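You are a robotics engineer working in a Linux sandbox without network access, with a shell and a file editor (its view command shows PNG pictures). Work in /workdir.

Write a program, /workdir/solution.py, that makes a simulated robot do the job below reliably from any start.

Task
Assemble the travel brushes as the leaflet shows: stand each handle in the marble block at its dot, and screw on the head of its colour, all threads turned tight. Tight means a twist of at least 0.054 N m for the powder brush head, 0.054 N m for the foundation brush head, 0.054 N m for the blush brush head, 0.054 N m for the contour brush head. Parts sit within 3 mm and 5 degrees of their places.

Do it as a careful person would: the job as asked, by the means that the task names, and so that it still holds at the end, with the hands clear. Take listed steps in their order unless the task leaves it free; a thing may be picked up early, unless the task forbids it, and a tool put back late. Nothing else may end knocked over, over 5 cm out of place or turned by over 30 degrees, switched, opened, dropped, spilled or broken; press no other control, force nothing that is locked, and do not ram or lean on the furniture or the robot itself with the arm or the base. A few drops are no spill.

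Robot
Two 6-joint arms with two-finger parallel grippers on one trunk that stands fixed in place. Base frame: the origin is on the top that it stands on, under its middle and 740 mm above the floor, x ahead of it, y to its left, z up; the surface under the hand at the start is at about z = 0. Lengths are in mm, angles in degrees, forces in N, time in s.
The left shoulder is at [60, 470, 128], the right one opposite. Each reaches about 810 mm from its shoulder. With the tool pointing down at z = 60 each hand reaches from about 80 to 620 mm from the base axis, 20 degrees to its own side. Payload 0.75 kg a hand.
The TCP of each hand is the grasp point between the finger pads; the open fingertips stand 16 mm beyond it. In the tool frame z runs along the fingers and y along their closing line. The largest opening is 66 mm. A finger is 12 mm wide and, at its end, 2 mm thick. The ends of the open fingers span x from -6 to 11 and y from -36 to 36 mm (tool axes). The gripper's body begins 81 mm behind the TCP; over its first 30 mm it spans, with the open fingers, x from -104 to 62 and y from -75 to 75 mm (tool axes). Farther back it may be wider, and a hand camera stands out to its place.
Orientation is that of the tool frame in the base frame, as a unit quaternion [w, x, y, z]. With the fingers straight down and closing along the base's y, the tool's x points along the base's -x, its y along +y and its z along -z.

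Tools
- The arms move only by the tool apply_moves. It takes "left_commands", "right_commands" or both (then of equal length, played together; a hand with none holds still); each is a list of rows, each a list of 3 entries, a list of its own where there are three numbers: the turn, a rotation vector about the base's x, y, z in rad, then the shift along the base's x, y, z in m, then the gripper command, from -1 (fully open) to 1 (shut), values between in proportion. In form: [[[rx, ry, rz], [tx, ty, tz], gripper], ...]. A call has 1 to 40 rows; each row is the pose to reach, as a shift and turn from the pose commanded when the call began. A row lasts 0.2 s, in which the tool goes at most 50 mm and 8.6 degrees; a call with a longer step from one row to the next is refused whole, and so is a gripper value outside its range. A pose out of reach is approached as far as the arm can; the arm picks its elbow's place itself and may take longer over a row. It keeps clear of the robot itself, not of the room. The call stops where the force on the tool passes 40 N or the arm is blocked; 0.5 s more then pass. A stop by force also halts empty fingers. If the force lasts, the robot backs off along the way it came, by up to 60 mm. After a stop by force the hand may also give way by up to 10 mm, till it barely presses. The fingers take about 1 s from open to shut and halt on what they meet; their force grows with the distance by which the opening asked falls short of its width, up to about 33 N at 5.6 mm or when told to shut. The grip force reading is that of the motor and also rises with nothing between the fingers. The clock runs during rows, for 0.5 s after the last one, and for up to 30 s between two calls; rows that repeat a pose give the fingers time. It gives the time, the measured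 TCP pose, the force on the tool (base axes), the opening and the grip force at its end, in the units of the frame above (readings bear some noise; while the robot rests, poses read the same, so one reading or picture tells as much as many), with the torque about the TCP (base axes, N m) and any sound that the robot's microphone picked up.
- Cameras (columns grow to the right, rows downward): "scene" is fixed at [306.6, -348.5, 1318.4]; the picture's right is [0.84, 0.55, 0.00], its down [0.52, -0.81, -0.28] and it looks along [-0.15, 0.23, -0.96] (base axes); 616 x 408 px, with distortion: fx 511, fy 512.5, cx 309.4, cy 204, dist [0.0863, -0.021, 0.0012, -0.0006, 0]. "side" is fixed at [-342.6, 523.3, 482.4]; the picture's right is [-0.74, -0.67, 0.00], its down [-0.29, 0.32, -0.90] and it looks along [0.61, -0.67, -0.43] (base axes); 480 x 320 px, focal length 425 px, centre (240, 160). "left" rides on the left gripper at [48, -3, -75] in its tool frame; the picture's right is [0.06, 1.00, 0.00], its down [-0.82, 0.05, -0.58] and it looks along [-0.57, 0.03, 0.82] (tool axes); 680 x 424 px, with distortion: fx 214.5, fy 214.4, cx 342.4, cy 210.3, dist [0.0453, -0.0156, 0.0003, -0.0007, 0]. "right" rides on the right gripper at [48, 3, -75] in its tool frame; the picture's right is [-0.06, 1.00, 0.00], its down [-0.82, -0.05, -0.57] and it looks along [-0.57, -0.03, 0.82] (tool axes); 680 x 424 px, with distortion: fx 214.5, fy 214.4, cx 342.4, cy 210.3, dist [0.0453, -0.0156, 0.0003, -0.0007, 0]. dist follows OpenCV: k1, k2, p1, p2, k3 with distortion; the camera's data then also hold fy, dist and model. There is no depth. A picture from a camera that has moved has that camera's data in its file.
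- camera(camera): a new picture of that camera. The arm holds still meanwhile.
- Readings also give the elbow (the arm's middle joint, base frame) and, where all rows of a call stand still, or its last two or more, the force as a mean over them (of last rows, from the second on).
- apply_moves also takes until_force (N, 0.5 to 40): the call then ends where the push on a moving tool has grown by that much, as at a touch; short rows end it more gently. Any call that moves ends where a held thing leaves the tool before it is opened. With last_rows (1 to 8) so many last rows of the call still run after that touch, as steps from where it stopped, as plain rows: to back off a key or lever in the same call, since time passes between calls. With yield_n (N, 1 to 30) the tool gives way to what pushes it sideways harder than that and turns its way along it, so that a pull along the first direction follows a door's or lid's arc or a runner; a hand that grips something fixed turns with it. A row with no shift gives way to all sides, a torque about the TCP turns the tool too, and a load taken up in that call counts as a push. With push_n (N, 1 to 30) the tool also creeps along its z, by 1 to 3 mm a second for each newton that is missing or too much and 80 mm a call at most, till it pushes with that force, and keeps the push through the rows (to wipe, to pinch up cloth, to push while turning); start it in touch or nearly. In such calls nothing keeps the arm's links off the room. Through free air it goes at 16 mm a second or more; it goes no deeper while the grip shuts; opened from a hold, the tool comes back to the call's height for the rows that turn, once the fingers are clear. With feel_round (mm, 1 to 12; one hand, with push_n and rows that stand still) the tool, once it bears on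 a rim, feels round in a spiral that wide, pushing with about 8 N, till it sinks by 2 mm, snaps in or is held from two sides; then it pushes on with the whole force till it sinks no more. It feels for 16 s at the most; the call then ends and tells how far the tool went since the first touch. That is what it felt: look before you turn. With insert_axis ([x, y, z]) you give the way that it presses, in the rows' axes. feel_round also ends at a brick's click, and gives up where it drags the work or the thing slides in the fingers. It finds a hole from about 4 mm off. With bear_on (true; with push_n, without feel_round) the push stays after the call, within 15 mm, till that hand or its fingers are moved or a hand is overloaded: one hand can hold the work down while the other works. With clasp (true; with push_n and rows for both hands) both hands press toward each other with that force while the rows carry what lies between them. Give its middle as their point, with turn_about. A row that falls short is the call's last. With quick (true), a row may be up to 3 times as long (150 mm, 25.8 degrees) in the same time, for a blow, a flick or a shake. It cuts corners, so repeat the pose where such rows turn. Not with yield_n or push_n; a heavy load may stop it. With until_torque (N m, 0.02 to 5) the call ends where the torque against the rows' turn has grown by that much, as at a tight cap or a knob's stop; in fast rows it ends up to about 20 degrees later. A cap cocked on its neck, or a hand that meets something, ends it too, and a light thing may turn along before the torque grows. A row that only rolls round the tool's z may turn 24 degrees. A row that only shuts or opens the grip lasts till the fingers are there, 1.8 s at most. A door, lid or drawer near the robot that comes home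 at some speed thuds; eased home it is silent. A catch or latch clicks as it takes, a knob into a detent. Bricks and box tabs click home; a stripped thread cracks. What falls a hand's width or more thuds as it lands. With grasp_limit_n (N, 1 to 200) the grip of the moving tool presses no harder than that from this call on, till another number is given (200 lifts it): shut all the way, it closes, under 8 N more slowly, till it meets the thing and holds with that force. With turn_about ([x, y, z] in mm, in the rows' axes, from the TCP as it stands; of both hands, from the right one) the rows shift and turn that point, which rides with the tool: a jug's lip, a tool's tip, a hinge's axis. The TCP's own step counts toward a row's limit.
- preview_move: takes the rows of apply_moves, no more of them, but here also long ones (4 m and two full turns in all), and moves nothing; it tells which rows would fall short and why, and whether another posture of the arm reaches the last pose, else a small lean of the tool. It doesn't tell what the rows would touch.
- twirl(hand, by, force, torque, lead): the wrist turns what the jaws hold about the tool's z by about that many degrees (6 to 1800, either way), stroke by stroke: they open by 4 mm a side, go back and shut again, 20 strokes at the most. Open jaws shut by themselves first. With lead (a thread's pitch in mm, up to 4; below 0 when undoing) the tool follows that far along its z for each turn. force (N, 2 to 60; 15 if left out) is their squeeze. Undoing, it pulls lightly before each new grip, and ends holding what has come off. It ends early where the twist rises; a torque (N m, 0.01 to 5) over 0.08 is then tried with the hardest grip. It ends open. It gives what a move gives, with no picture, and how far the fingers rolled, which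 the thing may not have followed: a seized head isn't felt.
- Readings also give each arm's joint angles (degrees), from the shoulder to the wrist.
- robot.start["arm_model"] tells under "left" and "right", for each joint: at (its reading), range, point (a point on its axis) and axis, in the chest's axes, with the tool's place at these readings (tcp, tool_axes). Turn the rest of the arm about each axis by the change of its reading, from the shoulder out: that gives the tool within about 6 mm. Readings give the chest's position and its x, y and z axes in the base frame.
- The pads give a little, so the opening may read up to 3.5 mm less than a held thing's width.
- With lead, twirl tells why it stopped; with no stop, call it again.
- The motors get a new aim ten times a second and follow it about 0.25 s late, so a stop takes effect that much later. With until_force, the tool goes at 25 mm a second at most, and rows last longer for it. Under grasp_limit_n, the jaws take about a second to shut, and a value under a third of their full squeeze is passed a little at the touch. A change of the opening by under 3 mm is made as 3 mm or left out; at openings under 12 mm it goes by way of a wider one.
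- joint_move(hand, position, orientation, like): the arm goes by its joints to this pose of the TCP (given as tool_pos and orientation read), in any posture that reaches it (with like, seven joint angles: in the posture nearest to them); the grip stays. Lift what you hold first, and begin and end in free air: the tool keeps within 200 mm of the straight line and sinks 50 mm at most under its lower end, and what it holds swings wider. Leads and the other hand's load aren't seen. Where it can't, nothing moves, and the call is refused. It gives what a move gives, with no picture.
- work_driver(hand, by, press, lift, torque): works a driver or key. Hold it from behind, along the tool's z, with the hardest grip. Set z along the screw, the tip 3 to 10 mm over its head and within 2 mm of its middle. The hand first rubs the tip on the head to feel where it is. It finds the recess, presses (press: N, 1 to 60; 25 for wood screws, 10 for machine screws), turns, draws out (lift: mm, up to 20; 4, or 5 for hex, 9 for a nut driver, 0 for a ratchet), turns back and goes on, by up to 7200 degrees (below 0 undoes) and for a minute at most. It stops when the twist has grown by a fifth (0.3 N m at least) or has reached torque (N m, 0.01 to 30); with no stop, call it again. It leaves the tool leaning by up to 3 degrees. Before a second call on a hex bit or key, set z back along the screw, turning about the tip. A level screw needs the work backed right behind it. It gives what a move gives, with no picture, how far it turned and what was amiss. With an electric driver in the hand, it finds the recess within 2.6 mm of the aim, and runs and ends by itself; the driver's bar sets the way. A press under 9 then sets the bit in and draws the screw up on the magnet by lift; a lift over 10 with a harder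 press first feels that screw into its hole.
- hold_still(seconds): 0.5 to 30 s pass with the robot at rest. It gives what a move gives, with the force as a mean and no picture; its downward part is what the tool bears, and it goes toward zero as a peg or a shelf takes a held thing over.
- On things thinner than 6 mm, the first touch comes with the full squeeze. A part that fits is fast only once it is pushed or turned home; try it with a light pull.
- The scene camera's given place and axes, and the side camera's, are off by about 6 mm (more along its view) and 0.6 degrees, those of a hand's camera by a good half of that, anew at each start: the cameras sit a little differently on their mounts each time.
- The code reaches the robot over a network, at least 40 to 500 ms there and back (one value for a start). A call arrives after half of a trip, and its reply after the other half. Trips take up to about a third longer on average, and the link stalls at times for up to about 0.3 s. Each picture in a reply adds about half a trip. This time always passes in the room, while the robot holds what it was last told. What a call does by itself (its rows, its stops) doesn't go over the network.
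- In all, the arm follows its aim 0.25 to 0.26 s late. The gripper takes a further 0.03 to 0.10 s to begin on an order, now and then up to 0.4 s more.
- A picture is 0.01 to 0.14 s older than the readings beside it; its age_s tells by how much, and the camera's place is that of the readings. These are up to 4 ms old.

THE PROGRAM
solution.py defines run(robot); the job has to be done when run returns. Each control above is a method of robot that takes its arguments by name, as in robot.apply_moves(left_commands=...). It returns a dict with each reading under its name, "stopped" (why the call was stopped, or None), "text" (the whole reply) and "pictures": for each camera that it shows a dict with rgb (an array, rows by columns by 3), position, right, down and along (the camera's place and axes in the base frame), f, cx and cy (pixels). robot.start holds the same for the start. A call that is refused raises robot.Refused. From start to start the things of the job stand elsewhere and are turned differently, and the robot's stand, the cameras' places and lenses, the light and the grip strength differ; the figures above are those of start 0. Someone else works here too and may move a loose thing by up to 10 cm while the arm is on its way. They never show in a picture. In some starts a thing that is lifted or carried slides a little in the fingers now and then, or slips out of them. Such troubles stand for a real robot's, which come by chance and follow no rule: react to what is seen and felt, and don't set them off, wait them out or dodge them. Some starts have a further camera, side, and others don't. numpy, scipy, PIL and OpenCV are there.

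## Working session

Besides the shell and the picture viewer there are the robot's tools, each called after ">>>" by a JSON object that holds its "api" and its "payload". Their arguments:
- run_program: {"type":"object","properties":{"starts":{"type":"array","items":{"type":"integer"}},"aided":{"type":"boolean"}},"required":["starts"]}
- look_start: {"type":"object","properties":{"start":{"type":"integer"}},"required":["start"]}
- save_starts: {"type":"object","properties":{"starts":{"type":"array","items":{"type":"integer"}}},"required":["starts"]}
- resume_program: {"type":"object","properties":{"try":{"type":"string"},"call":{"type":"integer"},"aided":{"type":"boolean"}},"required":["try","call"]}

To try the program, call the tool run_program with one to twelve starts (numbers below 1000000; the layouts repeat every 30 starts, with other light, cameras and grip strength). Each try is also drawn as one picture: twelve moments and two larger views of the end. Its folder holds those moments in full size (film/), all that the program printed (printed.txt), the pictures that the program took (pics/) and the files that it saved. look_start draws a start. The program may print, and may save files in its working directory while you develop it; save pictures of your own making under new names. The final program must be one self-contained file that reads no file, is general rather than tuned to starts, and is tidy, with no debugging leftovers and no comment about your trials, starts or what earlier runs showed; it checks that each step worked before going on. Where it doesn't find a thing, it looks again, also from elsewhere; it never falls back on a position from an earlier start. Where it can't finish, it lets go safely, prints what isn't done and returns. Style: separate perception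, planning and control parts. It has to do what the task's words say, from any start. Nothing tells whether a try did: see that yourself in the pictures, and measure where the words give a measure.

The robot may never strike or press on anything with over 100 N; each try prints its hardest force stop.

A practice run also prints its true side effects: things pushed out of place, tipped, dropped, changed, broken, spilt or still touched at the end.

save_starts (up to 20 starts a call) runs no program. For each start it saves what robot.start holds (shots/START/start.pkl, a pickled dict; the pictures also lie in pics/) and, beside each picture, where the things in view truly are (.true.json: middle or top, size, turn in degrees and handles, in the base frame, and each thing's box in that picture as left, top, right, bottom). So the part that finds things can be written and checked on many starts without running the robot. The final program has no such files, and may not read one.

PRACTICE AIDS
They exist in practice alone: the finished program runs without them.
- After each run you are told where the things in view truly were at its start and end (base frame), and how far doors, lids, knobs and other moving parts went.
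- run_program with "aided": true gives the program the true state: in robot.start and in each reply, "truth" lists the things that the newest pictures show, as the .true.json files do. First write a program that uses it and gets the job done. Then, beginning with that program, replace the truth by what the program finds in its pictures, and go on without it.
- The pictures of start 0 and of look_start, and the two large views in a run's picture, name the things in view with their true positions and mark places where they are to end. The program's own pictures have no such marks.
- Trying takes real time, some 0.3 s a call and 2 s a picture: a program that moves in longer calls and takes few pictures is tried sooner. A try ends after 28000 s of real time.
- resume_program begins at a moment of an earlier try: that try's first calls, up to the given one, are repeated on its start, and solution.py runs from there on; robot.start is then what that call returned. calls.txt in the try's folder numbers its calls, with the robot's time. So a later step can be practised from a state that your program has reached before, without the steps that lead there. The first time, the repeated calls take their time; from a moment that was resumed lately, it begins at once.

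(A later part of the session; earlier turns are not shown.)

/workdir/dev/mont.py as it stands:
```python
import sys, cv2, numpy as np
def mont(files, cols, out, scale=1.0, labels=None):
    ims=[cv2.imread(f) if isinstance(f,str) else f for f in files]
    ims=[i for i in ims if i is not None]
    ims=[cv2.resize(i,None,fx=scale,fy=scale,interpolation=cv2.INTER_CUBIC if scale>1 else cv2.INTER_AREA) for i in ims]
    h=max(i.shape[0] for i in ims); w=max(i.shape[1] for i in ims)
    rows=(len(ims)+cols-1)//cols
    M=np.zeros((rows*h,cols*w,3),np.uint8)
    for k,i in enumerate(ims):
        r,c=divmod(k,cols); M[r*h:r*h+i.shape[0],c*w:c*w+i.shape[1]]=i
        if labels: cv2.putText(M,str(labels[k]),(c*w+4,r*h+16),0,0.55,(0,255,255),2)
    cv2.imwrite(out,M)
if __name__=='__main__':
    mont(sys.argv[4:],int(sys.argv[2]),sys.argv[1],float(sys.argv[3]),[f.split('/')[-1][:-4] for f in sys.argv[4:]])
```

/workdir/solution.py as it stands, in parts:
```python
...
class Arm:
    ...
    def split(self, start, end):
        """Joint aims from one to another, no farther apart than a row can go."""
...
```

>>> {"api": "run_program", "payload": {"starts": [120,121,122,123,124,125,126,127,128,129,130,131]}}

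```text
start 120: the program ran to its end; ended at 1298 s after 625 calls; force stops 0; side effects: none; picture: runs/045_start120/film.png
truly, at the start (base frame, mm): marble block middle [242.0, 30.0, 18.0], turned 1.0 degrees; pink brush handle middle [210.0, 181.0, 19.0], turned -75.0 degrees; teal brush handle middle [186.0, 268.0, 19.0], turned -75.0 degrees; black brush handle middle [221.0, 137.0, 19.0], turned -75.0 degrees; purple brush handle middle [198.0, 224.0, 19.0], turned -75.0 degrees; powder brush head middle [289.0, -361.0, 33.0], turned -91.0 degrees; foundation brush head middle [222.0, -279.0, 30.0], turned -91.0 degrees; blush brush head middle [292.0, -281.0, 29.0], turned -91.0 degrees; contour brush head middle [219.0, -359.0, 26.0], turned -91.0 degrees; handle tray middle [205.0, 203.0, 6.0], turned -75.0 degrees; leaflet middle [506.0, -124.0, 133.0], turned -84.0 degrees; brush head tray middle [255.0, -320.0, 6.0], turned -91.0 degrees; lilac pyjama shorts middle [289.0, 474.0, 34.0], its own corners (two of the hem, then the upper outer ends) [[279.0, 428.0, 1.0], [408.0, 437.0, 1.0], [408.0, 541.0, 5.0], [259.0, 567.0, 2.0]], the middle of its top edge [365.0, 494.0, 1.0], 18% lying open
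truly, at the end (base frame, mm): marble block middle [242.0, 30.0, 18.0], turned 1.0 degrees; pink brush handle middle [149.0, 29.0, 51.0], turned 180.0 degrees; teal brush handle middle [211.0, 30.0, 51.0], turned 179.0 degrees; black brush handle middle [273.0, 30.0, 51.0], turned 178.0 degrees; purple brush handle middle [335.0, 31.0, 51.0], turned 178.0 degrees; powder brush head middle [149.0, 29.0, 115.0], turned -31.0 degrees; foundation brush head middle [211.0, 30.0, 112.0], turned -63.0 degrees; blush brush head middle [273.0, 30.0, 111.0], turned 10.0 degrees; contour brush head middle [335.0, 31.0, 108.0], turned 39.0 degrees; lilac pyjama shorts middle [289.0, 474.0, 34.0], its own corners (two of the hem, then the upper outer ends) [[279.0, 428.0, 1.0], [408.0, 437.0, 1.0], [408.0, 541.0, 5.0], [259.0, 567.0, 2.0]], the middle of its top edge [365.0, 494.0, 1.0], 18% lying open; brush head tray middle [254.0, -322.0, 6.0], turned -91.0 degrees; handle tray middle [205.0, 203.0, 6.0], turned -75.0 degrees; leaflet middle [506.0, -124.0, 133.0], turned -84.0 degrees
All four brushes are assembled.

start 121: the program ran to its end; ended at 937 s after 526 calls; force stops 0; side effects: none; picture: runs/045_start121/film.png
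truly, at the start (base frame, mm): marble block middle [252.0, -60.0, 18.0], turned 108.0 degrees; pink brush handle middle [275.0, 193.0, 19.0], turned -80.0 degrees; teal brush handle middle [259.0, 282.0, 19.0], turned -80.0 degrees; black brush handle middle [283.0, 149.0, 19.0], turned -80.0 degrees; purple brush handle middle [267.0, 238.0, 19.0], turned -80.0 degrees; powder brush head middle [355.0, -323.0, 33.0], turned -87.0 degrees; foundation brush head middle [281.0, -246.0, 30.0], turned -87.0 degrees; blush brush head middle [351.0, -243.0, 29.0], turned -87.0 degrees; contour brush head middle [285.0, -326.0, 26.0], turned -87.0 degrees; handle tray middle [273.0, 216.0, 6.0], turned -80.0 degrees; leaflet middle [526.0, -160.0, 133.0], turned -87.0 degrees; brush head tray middle [318.0, -285.0, 6.0], turned -87.0 degrees; lilac pyjama shorts middle [339.0, 474.0, 34.0], its own corners (two of the hem, then the upper outer ends) [[329.0, 428.0, 1.0], [458.0, 437.0, 1.0], [457.0, 542.0, 5.0], [309.0, 567.0, 2.0]], the middle of its top edge [415.0, 494.0, 1.0], 18% lying open
truly, at the end (base frame, mm): marble block middle [252.0, -59.0, 18.0], turned 108.0 degrees; pink brush handle middle [280.0, -148.0, 51.0], turned -74.0 degrees; teal brush handle middle [261.0, -89.0, 51.0], turned -74.0 degrees; black brush handle middle [243.0, -30.0, 51.0], turned -74.0 degrees; purple brush handle middle [224.0, 30.0, 51.0], turned 105.0 degrees; powder brush head middle [280.0, -148.0, 115.0], turned 81.0 degrees; foundation brush head middle [261.0, -89.0, 112.0], turned 48.0 degrees; blush brush head middle [243.0, -30.0, 111.0], turned 79.0 degrees; contour brush head middle [224.0, 30.0, 108.0], turned 79.0 degrees; lilac pyjama shorts middle [339.0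, 474.0, 34.0], its own corners (two of the hem, then the upper outer ends) [[329.0, 428.0, 1.0], [458.0, 437.0, 1.0], [457.0, 542.0, 5.0], [309.0, 567.0, 2.0]], the middle of its top edge [415.0, 494.0, 1.0], 18% lying open; brush head tray middle [316.0, -285.0, 6.0], turned -88.0 degrees; handle tray middle [273.0, 216.0, 6.0], turned -80.0 degrees; leaflet middle [526.0, -160.0, 133.0], turned -87.0 degrees
All four brushes are assembled.

start 122: the program ran to its end; ended at 1007 s after 621 calls; force stops 0; side effects: none; picture: runs/045_start122/film.png
truly, at the start (base frame, mm): marble block middle [252.0, -50.0, 18.0], turned -30.0 degrees; pink brush handle middle [257.0, 190.0, 19.0], turned -71.0 degrees; teal brush handle middle [228.0, 275.0, 19.0], turned -71.0 degrees; black brush handle middle [271.0, 147.0, 19.0], turned -71.0 degrees; purple brush handle middle [242.0, 232.0, 19.0], turned -71.0 degrees; powder brush head middle [335.0, -353.0, 33.0], turned -92.0 degrees; foundation brush head middle [268.0, -271.0, 30.0], turned -92.0 degrees; blush brush head middle [338.0, -274.0, 29.0], turned -92.0 degrees; contour brush head middle [265.0, -351.0, 26.0], turned -92.0 degrees; handle tray middle [251.0, 211.0, 6.0], turned -71.0 degrees; brush head tray middle [302.0, -312.0, 6.0], turned -92.0 degrees; leaflet middle [539.0, -116.0, 133.0], turned -76.0 degrees; lilac pyjama shorts middle [339.0, 474.0, 34.0], its own corners (two of the hem, then the upper outer ends) [[329.0, 428.0, 1.0], [458.0, 437.0, 1.0], [457.0, 542.0, 5.0], [309.0, 567.0, 2.0]], the middle of its top edge [415.0, 494.0, 1.0], 18% lying open
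truly, at the end (base frame, mm): marble block middle [252.0, -50.0, 18.0], turned -30.0 degrees; pink brush handle middle [172.0, -3.0, 51.0], turned 147.0 degrees; teal brush handle middle [226.0, -35.0, 51.0], turned 149.0 degrees; black brush handle middle [279.0, -66.0, 51.0], turned 147.0 degrees; purple brush handle middle [333.0, -97.0, 51.0], turned 149.0 degrees; powder brush head middle [172.0, -3.0, 115.0], turned -53.0 degrees; foundation brush head middle [226.0, -35.0, 112.0], turned -55.0 degrees; blush brush head middle [279.0, -66.0, 111.0], turned -56.0 degrees; contour brush head middle [333.0, -97.0, 108.0], turned -53.0 degrees; lilac pyjama shorts middle [339.0, 474.0, 34.0], its own corners (two of the hem, then the upper outer ends) [[329.0, 428.0, 1.0], [458.0, 437.0, 1.0], [457.0, 542.0, 5.0], [309.0, 567.0, 2.0]], the middle of its top edge [415.0, 494.0, 1.0], 18% lying open; brush head tray middle [299.0, -313.0, 6.0], turned -92.0 degrees; handle tray middle [251.0, 211.0, 6.0], turned -71.0 degrees; leaflet middle [539.0, -116.0, 133.0], turned -76.0 degrees
All four brushes are assembled.

start 123: the program ran to its end; ended at 1298 s after 824 calls; force stops 0; side effects: none; picture: runs/045_start123/film.png
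truly, at the start (base frame, mm): marble block middle [206.0, 140.0, 18.0], turned -179.0 degrees; pink brush handle middle [215.0, 282.0, 19.0], turned -84.0 degrees; teal brush handle middle [206.0, 372.0, 19.0], turned -84.0 degrees; black brush handle middle [220.0, 238.0, 19.0], turned -84.0 degrees; purple brush handle middle [211.0, 327.0, 19.0], turned -84.0 degrees; powder brush head middle [293.0, -266.0, 33.0], turned -81.0 degrees; foundation brush head middle [211.0, -198.0, 30.0], turned -81.0 degrees; blush brush head middle [280.0, -187.0, 29.0], turned -81.0 degrees; contour brush head middle [224.0, -277.0, 26.0], turned -81.0 degrees; leaflet middle [531.0, -35.0, 133.0], turned -88.0 degrees; brush head tray middle [252.0, -232.0, 6.0], turned -81.0 degrees; lilac pyjama shorts middle [289.0, 574.0, 34.0], its own corners (two of the hem, then the upper outer ends) [[279.0, 528.0, 1.0], [408.0, 537.0, 1.0], [407.0, 642.0, 5.0], [259.0, 667.0, 2.0]], the middle of its top edge [365.0, 594.0, 1.0], 18% lying open; handle tray middle [214.0, 305.0, 6.0], turned -84.0 degrees
truly, at the end (base frame, mm): marble block middle [206.0, 139.0, 18.0], turned -179.0 degrees; pink brush handle middle [299.0, 142.0, 51.0], turned -180.0 degrees; teal brush handle middle [237.0, 140.0, 51.0], turned 179.0 degrees; black brush handle middle [175.0, 139.0, 51.0], turned 179.0 degrees; purple brush handle middle [113.0, 137.0, 51.0], turned 179.0 degrees; powder brush head middle [299.0, 142.0, 115.0], turned -37.0 degrees; foundation brush head middle [237.0, 140.0, 112.0], turned -69.0 degrees; blush brush head middle [175.0, 139.0, 111.0], turned -72.0 degrees; contour brush head middle [113.0, 137.0, 108.0], turned -68.0 degrees; handle tray middle [214.0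, 305.0, 6.0], turned -84.0 degrees; brush head tray middle [251.0, -234.0, 6.0], turned -81.0 degrees; lilac pyjama shorts middle [289.0, 574.0, 34.0], its own corners (two of the hem, then the upper outer ends) [[279.0, 528.0, 1.0], [408.0, 537.0, 1.0], [407.0, 642.0, 5.0], [259.0, 667.0, 2.0]], the middle of its top edge [365.0, 594.0, 1.0], 18% lying open; leaflet middle [531.0, -35.0, 133.0], turned -88.0 degrees
All four brushes are assembled.

start 124: the program ran to its end; ended at 1024 s after 655 calls; force stops 0; side effects: none; picture: runs/045_start124/film.png
truly, at the start (base frame, mm): marble block middle [269.0, -60.0, 18.0], turned -64.0 degrees; pink brush handle middle [200.0, 175.0, 19.0], turned -79.0 degrees; teal brush handle middle [183.0, 263.0, 19.0], turned -79.0 degrees; black brush handle middle [209.0, 130.0, 19.0], turned -79.0 degrees; purple brush handle middle [192.0, 219.0, 19.0], turned -79.0 degrees; powder brush head middle [280.0, -330.0, 33.0], turned -88.0 degrees; foundation brush head middle [207.0, -253.0, 30.0], turned -88.0 degrees; blush brush head middle [277.0, -250.0, 29.0], turned -88.0 degrees; contour brush head middle [210.0, -333.0, 26.0], turned -88.0 degrees; leaflet middle [486.0, -183.0, 133.0], turned -83.0 degrees; brush head tray middle [243.0, -291.0, 6.0], turned -88.0 degrees; handle tray middle [197.0, 197.0, 6.0], turned -79.0 degrees; lilac pyjama shorts middle [289.0, 474.0, 34.0], its own corners (two of the hem, then the upper outer ends) [[279.0, 428.0, 1.0], [408.0, 437.0, 1.0], [407.0, 542.0, 5.0], [259.0, 567.0, 2.0]], the middle of its top edge [365.0, 494.0, 1.0], 18% lying open
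truly, at the end (base frame, mm): marble block middle [269.0, -59.0, 18.0], turned -64.0 degrees; pink brush handle middle [228.0, 24.0, 51.0], turned 116.0 degrees; teal brush handle middle [256.0, -31.0, 51.0], turned 114.0 degrees; black brush handle middle [283.0, -87.0, 51.0], turned 115.0 degrees; purple brush handle middle [310.0, -143.0, 51.0], turned 114.0 degrees; powder brush head middle [228.0, 24.0, 115.0], turned -93.0 degrees; foundation brush head middle [256.0, -31.0, 112.0], turned -126.0 degrees; blush brush head middle [283.0, -87.0, 111.0], turned -93.0 degrees; contour brush head middle [310.0, -143.0, 108.0], turned -92.0 degrees; lilac pyjama shorts middle [289.0, 474.0, 34.0], its own corners (two of the hem, then the upper outer ends) [[279.0, 428.0, 1.0], [408.0, 437.0, 1.0], [407.0, 542.0, 5.0], [259.0, 567.0, 2.0]], the middle of its top edge [365.0, 494.0, 1.0], 18% lying open; brush head tray middle [240.0, -293.0, 6.0], turned -88.0 degrees; leaflet middle [486.0, -183.0, 133.0], turned -83.0 degrees; handle tray middle [197.0, 197.0, 6.0], turned -79.0 degrees
All four brushes are assembled.

start 125: the program ran to its end; ended at 1260 s after 620 calls; force stops 0; side effects: none; picture: runs/045_start125/film.png
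truly, at the start (base frame, mm): marble block middle [283.0, -25.0, 18.0], turned 41.0 degrees; pink brush handle middle [265.0, 245.0, 19.0], turned -88.0 degrees; teal brush handle middle [262.0, 335.0, 19.0], turned -88.0 degrees; black brush handle middle [266.0, 200.0, 19.0], turned -88.0 degrees; purple brush handle middle [263.0, 290.0, 19.0], turned -88.0 degrees; powder brush head middle [351.0, -324.0, 33.0], turned -88.0 degrees; foundation brush head middle [279.0, -246.0, 30.0], turned -88.0 degrees; blush brush head middle [349.0, -245.0, 29.0], turned -88.0 degrees; contour brush head middle [281.0, -326.0, 26.0], turned -88.0 degrees; brush head tray middle [315.0, -285.0, 6.0], turned -88.0 degrees; leaflet middle [562.0, 14.0, 133.0], turned -80.0 degrees; handle tray middle [266.0, 268.0, 6.0], turned -88.0 degrees
truly, at the end (base frame, mm): marble block middle [283.0, -25.0, 18.0], turned 41.0 degrees; pink brush handle middle [213.0, -85.0, 51.0], turned -142.0 degrees; teal brush handle middle [260.0, -45.0, 51.0], turned -142.0 degrees; black brush handle middle [307.0, -4.0, 51.0], turned -141.0 degrees; purple brush handle middle [354.0, 36.0, 51.0], turned -142.0 degrees; powder brush head middle [213.0, -85.0, 115.0], turned 10.0 degrees; foundation brush head middle [260.0, -45.0, 112.0], turned 14.0 degrees; blush brush head middle [307.0, -4.0, 111.0], turned 10.0 degrees; contour brush head middle [354.0, 36.0, 108.0], turned 24.0 degrees; brush head tray middle [312.0, -286.0, 6.0], turned -89.0 degrees; lilac pyjama shorts middle [339.0, 524.0, 34.0], its own corners (two of the hem, then the upper outer ends) [[329.0, 478.0, 1.0], [458.0, 487.0, 1.0], [457.0, 592.0, 5.0], [309.0, 617.0, 2.0]], the middle of its top edge [415.0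, 544.0, 1.0], 18% lying open; handle tray middle [266.0, 268.0, 6.0], turned -88.0 degrees; leaflet middle [562.0, 14.0, 133.0], turned -80.0 degrees
All four brushes are assembled.

start 126: the program ran to its end; ended at 1151 s after 663 calls; force stops 0; side effects: none; picture: runs/045_start126/film.png
truly, at the start (base frame, mm): marble block middle [223.0, 38.0, 18.0], turned 72.0 degrees; pink brush handle middle [208.0, 289.0, 19.0], turned -107.0 degrees; teal brush handle middle [234.0, 375.0, 19.0], turned -107.0 degrees; black brush handle middle [195.0, 246.0, 19.0], turned -107.0 degrees; purple brush handle middle [221.0, 332.0, 19.0], turned -107.0 degrees; powder brush head middle [285.0, -230.0, 33.0], turned -90.0 degrees; foundation brush head middle [215.0, -150.0, 30.0], turned -90.0 degrees; blush brush head middle [285.0, -150.0, 29.0], turned -90.0 degrees; contour brush head middle [215.0, -230.0, 26.0], turned -90.0 degrees; leaflet middle [482.0, 43.0, 133.0], turned -79.0 degrees; brush head tray middle [250.0, -190.0, 6.0], turned -90.0 degrees; handle tray middle [216.0, 310.0, 6.0], turned -107.0 degrees
truly, at the end (base frame, mm): marble block middle [223.0, 38.0, 18.0], turned 72.0 degrees; pink brush handle middle [194.0, -50.0, 51.0], turned -111.0 degrees; teal brush handle middle [213.0, 9.0, 51.0], turned -111.0 degrees; black brush handle middle [232.0, 68.0, 51.0], turned -110.0 degrees; purple brush handle middle [252.0, 127.0, 51.0], turned 70.0 degrees; powder brush head middle [194.0, -50.0, 115.0], turned 8.0 degrees; foundation brush head middle [213.0, 9.0, 112.0], turned 9.0 degrees; blush brush head middle [232.0, 68.0, 111.0], turned -22.0 degrees; contour brush head middle [252.0, 127.0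, 108.0], turned 173.0 degrees; handle tray middle [216.0, 310.0, 6.0], turned -107.0 degrees; lilac pyjama shorts middle [289.0, 574.0, 34.0], its own corners (two of the hem, then the upper outer ends) [[279.0, 528.0, 1.0], [408.0, 537.0, 1.0], [407.0, 641.0, 5.0], [259.0, 667.0, 2.0]], the middle of its top edge [365.0, 594.0, 1.0], 18% lying open; brush head tray middle [249.0, -191.0, 6.0], turned -90.0 degrees; leaflet middle [482.0, 43.0, 133.0], turned -79.0 degrees
All four brushes are assembled.

start 127: the program ran to its end; ended at 1185 s after 615 calls; force stops 0; side effects: none; picture: runs/045_start127/film.png
truly, at the start (base frame, mm): marble block middle [227.0, -28.0, 18.0], turned -173.0 degrees; pink brush handle middle [209.0, 185.0, 19.0], turned -86.0 degrees; teal brush handle middle [203.0, 275.0, 19.0], turned -86.0 degrees; black brush handle middle [212.0, 140.0, 19.0], turned -86.0 degrees; purple brush handle middle [206.0, 230.0, 19.0], turned -86.0 degrees; powder brush head middle [296.0, -328.0, 33.0], turned -94.0 degrees; foundation brush head middle [232.0, -244.0, 30.0], turned -94.0 degrees; blush brush head middle [302.0, -248.0, 29.0], turned -94.0 degrees; contour brush head middle [227.0, -324.0, 26.0], turned -94.0 degrees; handle tray middle [209.0, 207.0, 6.0], turned -86.0 degrees; leaflet middle [504.0, -28.0, 133.0], turned -101.0 degrees; brush head tray middle [264.0, -286.0, 6.0], turned -94.0 degrees; lilac pyjama shorts middle [289.0, 474.0, 34.0], its own corners (two of the hem, then the upper outer ends) [[279.0, 428.0, 1.0], [408.0, 437.0, 1.0], [407.0, 542.0, 5.0], [259.0, 567.0, 2.0]], the middle of its top edge [365.0, 494.0, 1.0], 18% lying open
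truly, at the end (base frame, mm): marble block middle [227.0, -28.0, 18.0], turned -173.0 degrees; pink brush handle middle [319.0, -17.0, 51.0], turned -173.0 degrees; teal brush handle middle [257.0, -25.0, 51.0], turned 4.0 degrees; black brush handle middle [196.0, -32.0, 51.0], turned 7.0 degrees; purple brush handle middle [134.0, -39.0, 51.0], turned -176.0 degrees; powder brush head middle [319.0, -17.0, 115.0], turned 153.0 degrees; foundation brush head middle [257.0, -25.0, 112.0], turned 120.0 degrees; blush brush head middle [196.0, -32.0, 111.0], turned 155.0 degrees; contour brush head middle [134.0, -39.0, 108.0], turned -29.0 degrees; lilac pyjama shorts middle [289.0, 474.0, 34.0], its own corners (two of the hem, then the upper outer ends) [[279.0, 428.0, 1.0], [408.0, 437.0, 1.0], [407.0, 542.0, 5.0], [259.0, 567.0, 2.0]], the middle of its top edge [365.0, 494.0, 1.0], 18% lying open; brush head tray middle [262.0, -288.0, 6.0], turned -94.0 degrees; handle tray middle [209.0, 207.0, 6.0], turned -86.0 degrees; leaflet middle [504.0, -28.0, 133.0], turned -101.0 degrees
All four brushes are assembled.

start 128: the program ran to its end; ended at 1202 s after 646 calls; force stops 0; side effects: none; picture: runs/045_start128/film.png
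truly, at the start (base frame, mm): marble block middle [279.0, 23.0, 18.0], turned 142.0 degrees; pink brush handle middle [280.0, 238.0, 19.0], turned -82.0 degrees; teal brush handle middle [268.0, 327.0, 19.0], turned -82.0 degrees; black brush handle middle [287.0, 193.0, 19.0], turned -82.0 degrees; purple brush handle middle [274.0, 282.0, 19.0], turned -82.0 degrees; powder brush head middle [338.0, -280.0, 33.0], turned -88.0 degrees; foundation brush head middle [265.0, -203.0, 30.0], turned -88.0 degrees; blush brush head middle [335.0, -200.0, 29.0], turned -88.0 degrees; contour brush head middle [268.0, -283.0, 26.0], turned -88.0 degrees; handle tray middle [279.0, 260.0, 6.0], turned -82.0 degrees; brush head tray middle [302.0, -241.0, 6.0], turned -88.0 degrees; leaflet middle [553.0, 29.0, 133.0], turned -105.0 degrees; lilac pyjama shorts middle [339.0, 524.0, 34.0], its own corners (two of the hem, then the upper outer ends) [[329.0, 478.0, 1.0], [458.0, 487.0, 1.0], [457.0, 592.0, 5.0], [309.0, 617.0, 2.0]], the middle of its top edge [415.0, 544.0, 1.0], 18% lying open
truly, at the end (base frame, mm): marble block middle [278.0, 22.0, 18.0], turned 142.0 degrees; pink brush handle middle [352.0, -35.0, 51.0], turned 140.0 degrees; teal brush handle middle [303.0, 3.0, 51.0], turned 140.0 degrees; black brush handle middle [254.0, 42.0, 51.0], turned 139.0 degrees; purple brush handle middle [205.0, 80.0, 51.0], turned 139.0 degrees; powder brush head middle [352.0, -35.0, 115.0], turned -66.0 degrees; foundation brush head middle [303.0, 3.0, 112.0], turned -97.0 degrees; blush brush head middle [254.0, 42.0, 111.0], turned -24.0 degrees; contour brush head middle [205.0, 80.0, 108.0], turned -85.0 degrees; lilac pyjama shorts middle [339.0, 524.0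, 34.0], its own corners (two of the hem, then the upper outer ends) [[329.0, 478.0, 1.0], [458.0, 487.0, 1.0], [457.0, 592.0, 5.0], [309.0, 617.0, 2.0]], the middle of its top edge [415.0, 544.0, 1.0], 18% lying open; handle tray middle [279.0, 260.0, 6.0], turned -82.0 degrees; brush head tray middle [301.0, -242.0, 6.0], turned -88.0 degrees; leaflet middle [553.0, 29.0, 133.0], turned -105.0 degrees
All four brushes are assembled.

start 129: the program ran to its end; ended at 1131 s after 606 calls; force stops 0; side effects: none; picture: runs/045_start129/film.png
truly, at the start (base frame, mm): marble block middle [217.0, -24.0, 18.0], turned 20.0 degrees; pink brush handle middle [217.0, 183.0, 19.0], turned -86.0 degrees; teal brush handle middle [211.0, 273.0, 19.0], turned -86.0 degrees; black brush handle middle [220.0, 138.0, 19.0], turned -86.0 degrees; purple brush handle middle [214.0, 228.0, 19.0], turned -86.0 degrees; powder brush head middle [294.0, -343.0, 33.0], turned -83.0 degrees; foundation brush head middle [215.0, -272.0, 30.0], turned -83.0 degrees; blush brush head middle [285.0, -263.0, 29.0], turned -83.0 degrees; contour brush head middle [225.0, -351.0, 26.0], turned -83.0 degrees; leaflet middle [503.0, -71.0, 133.0], turned -90.0 degrees; brush head tray middle [255.0, -307.0, 6.0], turned -83.0 degrees; handle tray middle [217.0, 205.0, 6.0], turned -86.0 degrees; lilac pyjama shorts middle [289.0, 474.0, 34.0], its own corners (two of the hem, then the upper outer ends) [[279.0, 428.0, 1.0], [408.0, 437.0, 1.0], [407.0, 541.0, 5.0], [259.0, 567.0, 2.0]], the middle of its top edge [365.0, 494.0, 1.0], 18% lying open
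truly, at the end (base frame, mm): marble block middle [218.0, -24.0, 18.0], turned 20.0 degrees; pink brush handle middle [130.0, -55.0, 51.0], turned -162.0 degrees; teal brush handle middle [188.0, -34.0, 51.0], turned -161.0 degrees; black brush handle middle [247.0, -13.0, 51.0], turned -163.0 degrees; purple brush handle middle [305.0, 8.0, 51.0], turned -163.0 degrees; powder brush head middle [130.0, -55.0, 115.0], turned -6.0 degrees; foundation brush head middle [188.0, -34.0, 112.0], turned -42.0 degrees; blush brush head middle [247.0, -13.0, 111.0], turned -6.0 degrees; contour brush head middle [305.0, 8.0, 108.0], turned -6.0 degrees; lilac pyjama shorts middle [289.0, 474.0, 34.0], its own corners (two of the hem, then the upper outer ends) [[279.0, 428.0, 1.0], [408.0, 437.0, 1.0], [407.0, 541.0, 5.0], [259.0, 567.0, 2.0]], the middle of its top edge [365.0, 494.0, 1.0], 18% lying open; brush head tray middle [253.0, -310.0, 6.0], turned -83.0 degrees; handle tray middle [217.0, 205.0, 6.0], turned -86.0 degrees; leaflet middle [503.0, -71.0, 133.0], turned -90.0 degrees
All four brushes are assembled.

start 130: the program ran to its end; ended at 1176 s after 659 calls; force stops 0; side effects: none; picture: runs/045_start130/film.png
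truly, at the start (base frame, mm): marble block middle [263.0, -65.0, 18.0], turned 14.0 degrees; pink brush handle middle [288.0, 184.0, 19.0], turned -95.0 degrees; teal brush handle middle [295.0, 273.0, 19.0], turned -95.0 degrees; black brush handle middle [284.0, 139.0, 19.0], turned -95.0 degrees; purple brush handle middle [291.0, 229.0, 19.0], turned -95.0 degrees; powder brush head middle [335.0, -330.0, 33.0], turned -90.0 degrees; foundation brush head middle [265.0, -250.0, 30.0], turned -90.0 degrees; blush brush head middle [335.0, -250.0, 29.0], turned -90.0 degrees; contour brush head middle [265.0, -330.0, 26.0], turned -90.0 degrees; handle tray middle [291.0, 206.0, 6.0], turned -95.0 degrees; brush head tray middle [300.0, -290.0, 6.0], turned -90.0 degrees; leaflet middle [542.0, -50.0, 133.0], turned -102.0 degrees; lilac pyjama shorts middle [339.0, 474.0, 34.0], its own corners (two of the hem, then the upper outer ends) [[329.0, 428.0, 1.0], [458.0, 437.0, 1.0], [457.0, 541.0, 5.0], [309.0, 567.0, 2.0]], the middle of its top edge [415.0, 494.0, 1.0], 18% lying open
truly, at the end (base frame, mm): marble block middle [263.0, -65.0, 18.0], turned 14.0 degrees; pink brush handle middle [173.0, -88.0, 51.0], turned -169.0 degrees; teal brush handle middle [233.0, -73.0, 51.0], turned -169.0 degrees; black brush handle middle [294.0, -58.0, 51.0], turned -168.0 degrees; purple brush handle middle [354.0, -43.0, 51.0], turned -167.0 degrees; powder brush head middle [173.0, -88.0, 115.0], turned -18.0 degrees; foundation brush head middle [233.0, -73.0, 112.0], turned -51.0 degrees; blush brush head middle [294.0, -58.0, 111.0], turned -12.0 degrees; contour brush head middle [354.0, -43.0, 108.0], turned -12.0 degrees; lilac pyjama shorts middle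 [339.0, 474.0, 34.0], its own corners (two of the hem, then the upper outer ends) [[329.0, 428.0, 1.0], [458.0, 437.0, 1.0], [457.0, 541.0, 5.0], [309.0, 567.0, 2.0]], the middle of its top edge [415.0, 494.0, 1.0], 18% lying open; brush head tray middle [298.0, -291.0, 6.0], turned -89.0 degrees; handle tray middle [291.0, 206.0, 6.0], turned -95.0 degrees; leaflet middle [542.0, -50.0, 133.0], turned -102.0 degrees
All four brushes are assembled.

start 131: the program ran to its end; ended at 969 s after 565 calls; force stops 0; side effects: none; picture: runs/045_start131/film.png
truly, at the start (base frame, mm): marble block middle [230.0, -13.0, 18.0], turned -168.0 degrees; pink brush handle middle [195.0, 189.0, 19.0], turned -94.0 degrees; teal brush handle middle [201.0, 279.0, 19.0], turned -94.0 degrees; black brush handle middle [191.0, 144.0, 19.0], turned -94.0 degrees; purple brush handle middle [198.0, 234.0, 19.0], turned -94.0 degrees; powder brush head middle [287.0, -359.0, 33.0], turned -97.0 degrees; foundation brush head middle [227.0, -271.0, 30.0], turned -97.0 degrees; blush brush head middle [297.0, -280.0, 29.0], turned -97.0 degrees; contour brush head middle [218.0, -350.0, 26.0], turned -97.0 degrees; leaflet middle [522.0, -30.0, 133.0], turned -79.0 degrees; handle tray middle [198.0, 211.0, 6.0], turned -94.0 degrees; brush head tray middle [257.0, -315.0, 6.0], turned -97.0 degrees; lilac pyjama shorts middle [289.0, 474.0, 34.0], its own corners (two of the hem, then the upper outer ends) [[279.0, 428.0, 1.0], [408.0, 437.0, 1.0], [407.0, 541.0, 5.0], [259.0, 567.0, 2.0]], the middle of its top edge [365.0, 494.0, 1.0], 18% lying open
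truly, at the end (base frame, mm): marble block middle [230.0, -13.0, 18.0], turned -168.0 degrees; pink brush handle middle [321.0, 7.0, 51.0], turned -170.0 degrees; teal brush handle middle [261.0, -6.0, 51.0], turned -171.0 degrees; black brush handle middle [200.0, -20.0, 51.0], turned 10.0 degrees; purple brush handle middle [139.0, -33.0, 51.0], turned 10.0 degrees; powder brush head middle [321.0, 7.0, 115.0], turned 155.0 degrees; foundation brush head middle [261.0, -6.0, 112.0], turned 121.0 degrees; blush brush head middle [200.0, -20.0, 111.0], turned 157.0 degrees; contour brush head middle [139.0, -33.0, 108.0], turned 154.0 degrees; lilac pyjama shorts middle [289.0, 474.0, 34.0], its own corners (two of the hem, then the upper outer ends) [[279.0, 428.0, 1.0], [408.0, 437.0, 1.0], [407.0, 541.0, 5.0], [259.0, 567.0, 2.0]], the middle of its top edge [365.0, 494.0, 1.0], 18% lying open; brush head tray middle [255.0, -317.0, 6.0], turned -97.0 degrees; handle tray middle [198.0, 211.0, 6.0], turned -94.0 degrees; leaflet middle [522.0, -30.0, 133.0], turned -79.0 degrees
All four brushes are assembled.
```

View /workdir/runs/045_start123/film.png

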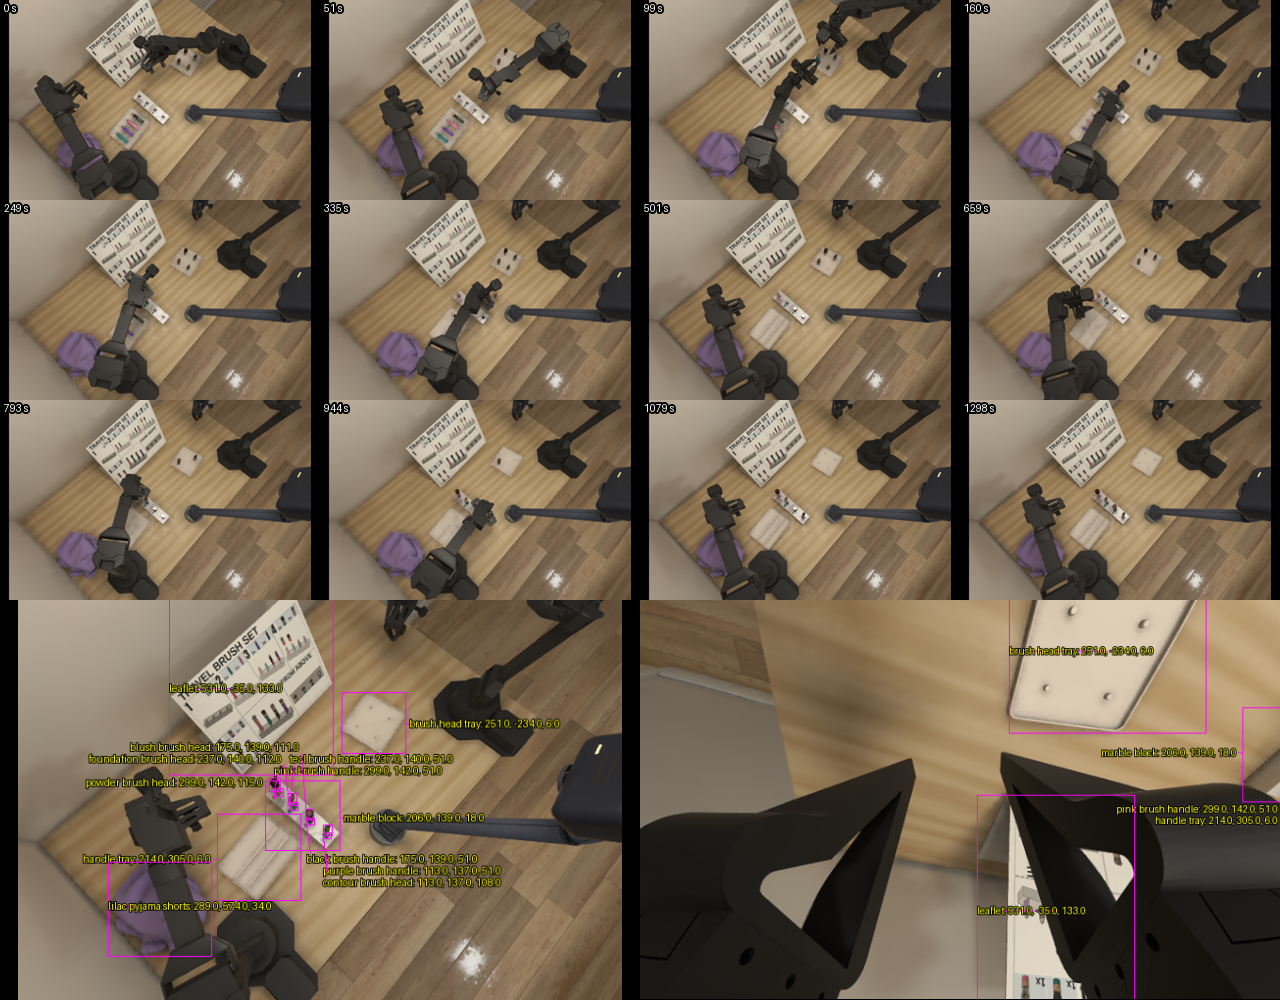

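```bash
cd /workdir
python3 - <<'E'
import cv2,sys,glob
sys.path.insert(0,'dev')
from mont import mont
ims=[];ns=[]
for s in range(120,132):
    f=sorted(glob.glob(f'runs/045_start{s}/pics/*.png'))[-1]
    ims.append(cv2.imread(f)[0:230,110:570]); ns.append(f'{s} '+f.split('/')[-1][:-4])
mont(ims,3,'view/m.png',1.1,ns)
E
cmp solution.py old/final_045.py && echo same
```

```text
same
```

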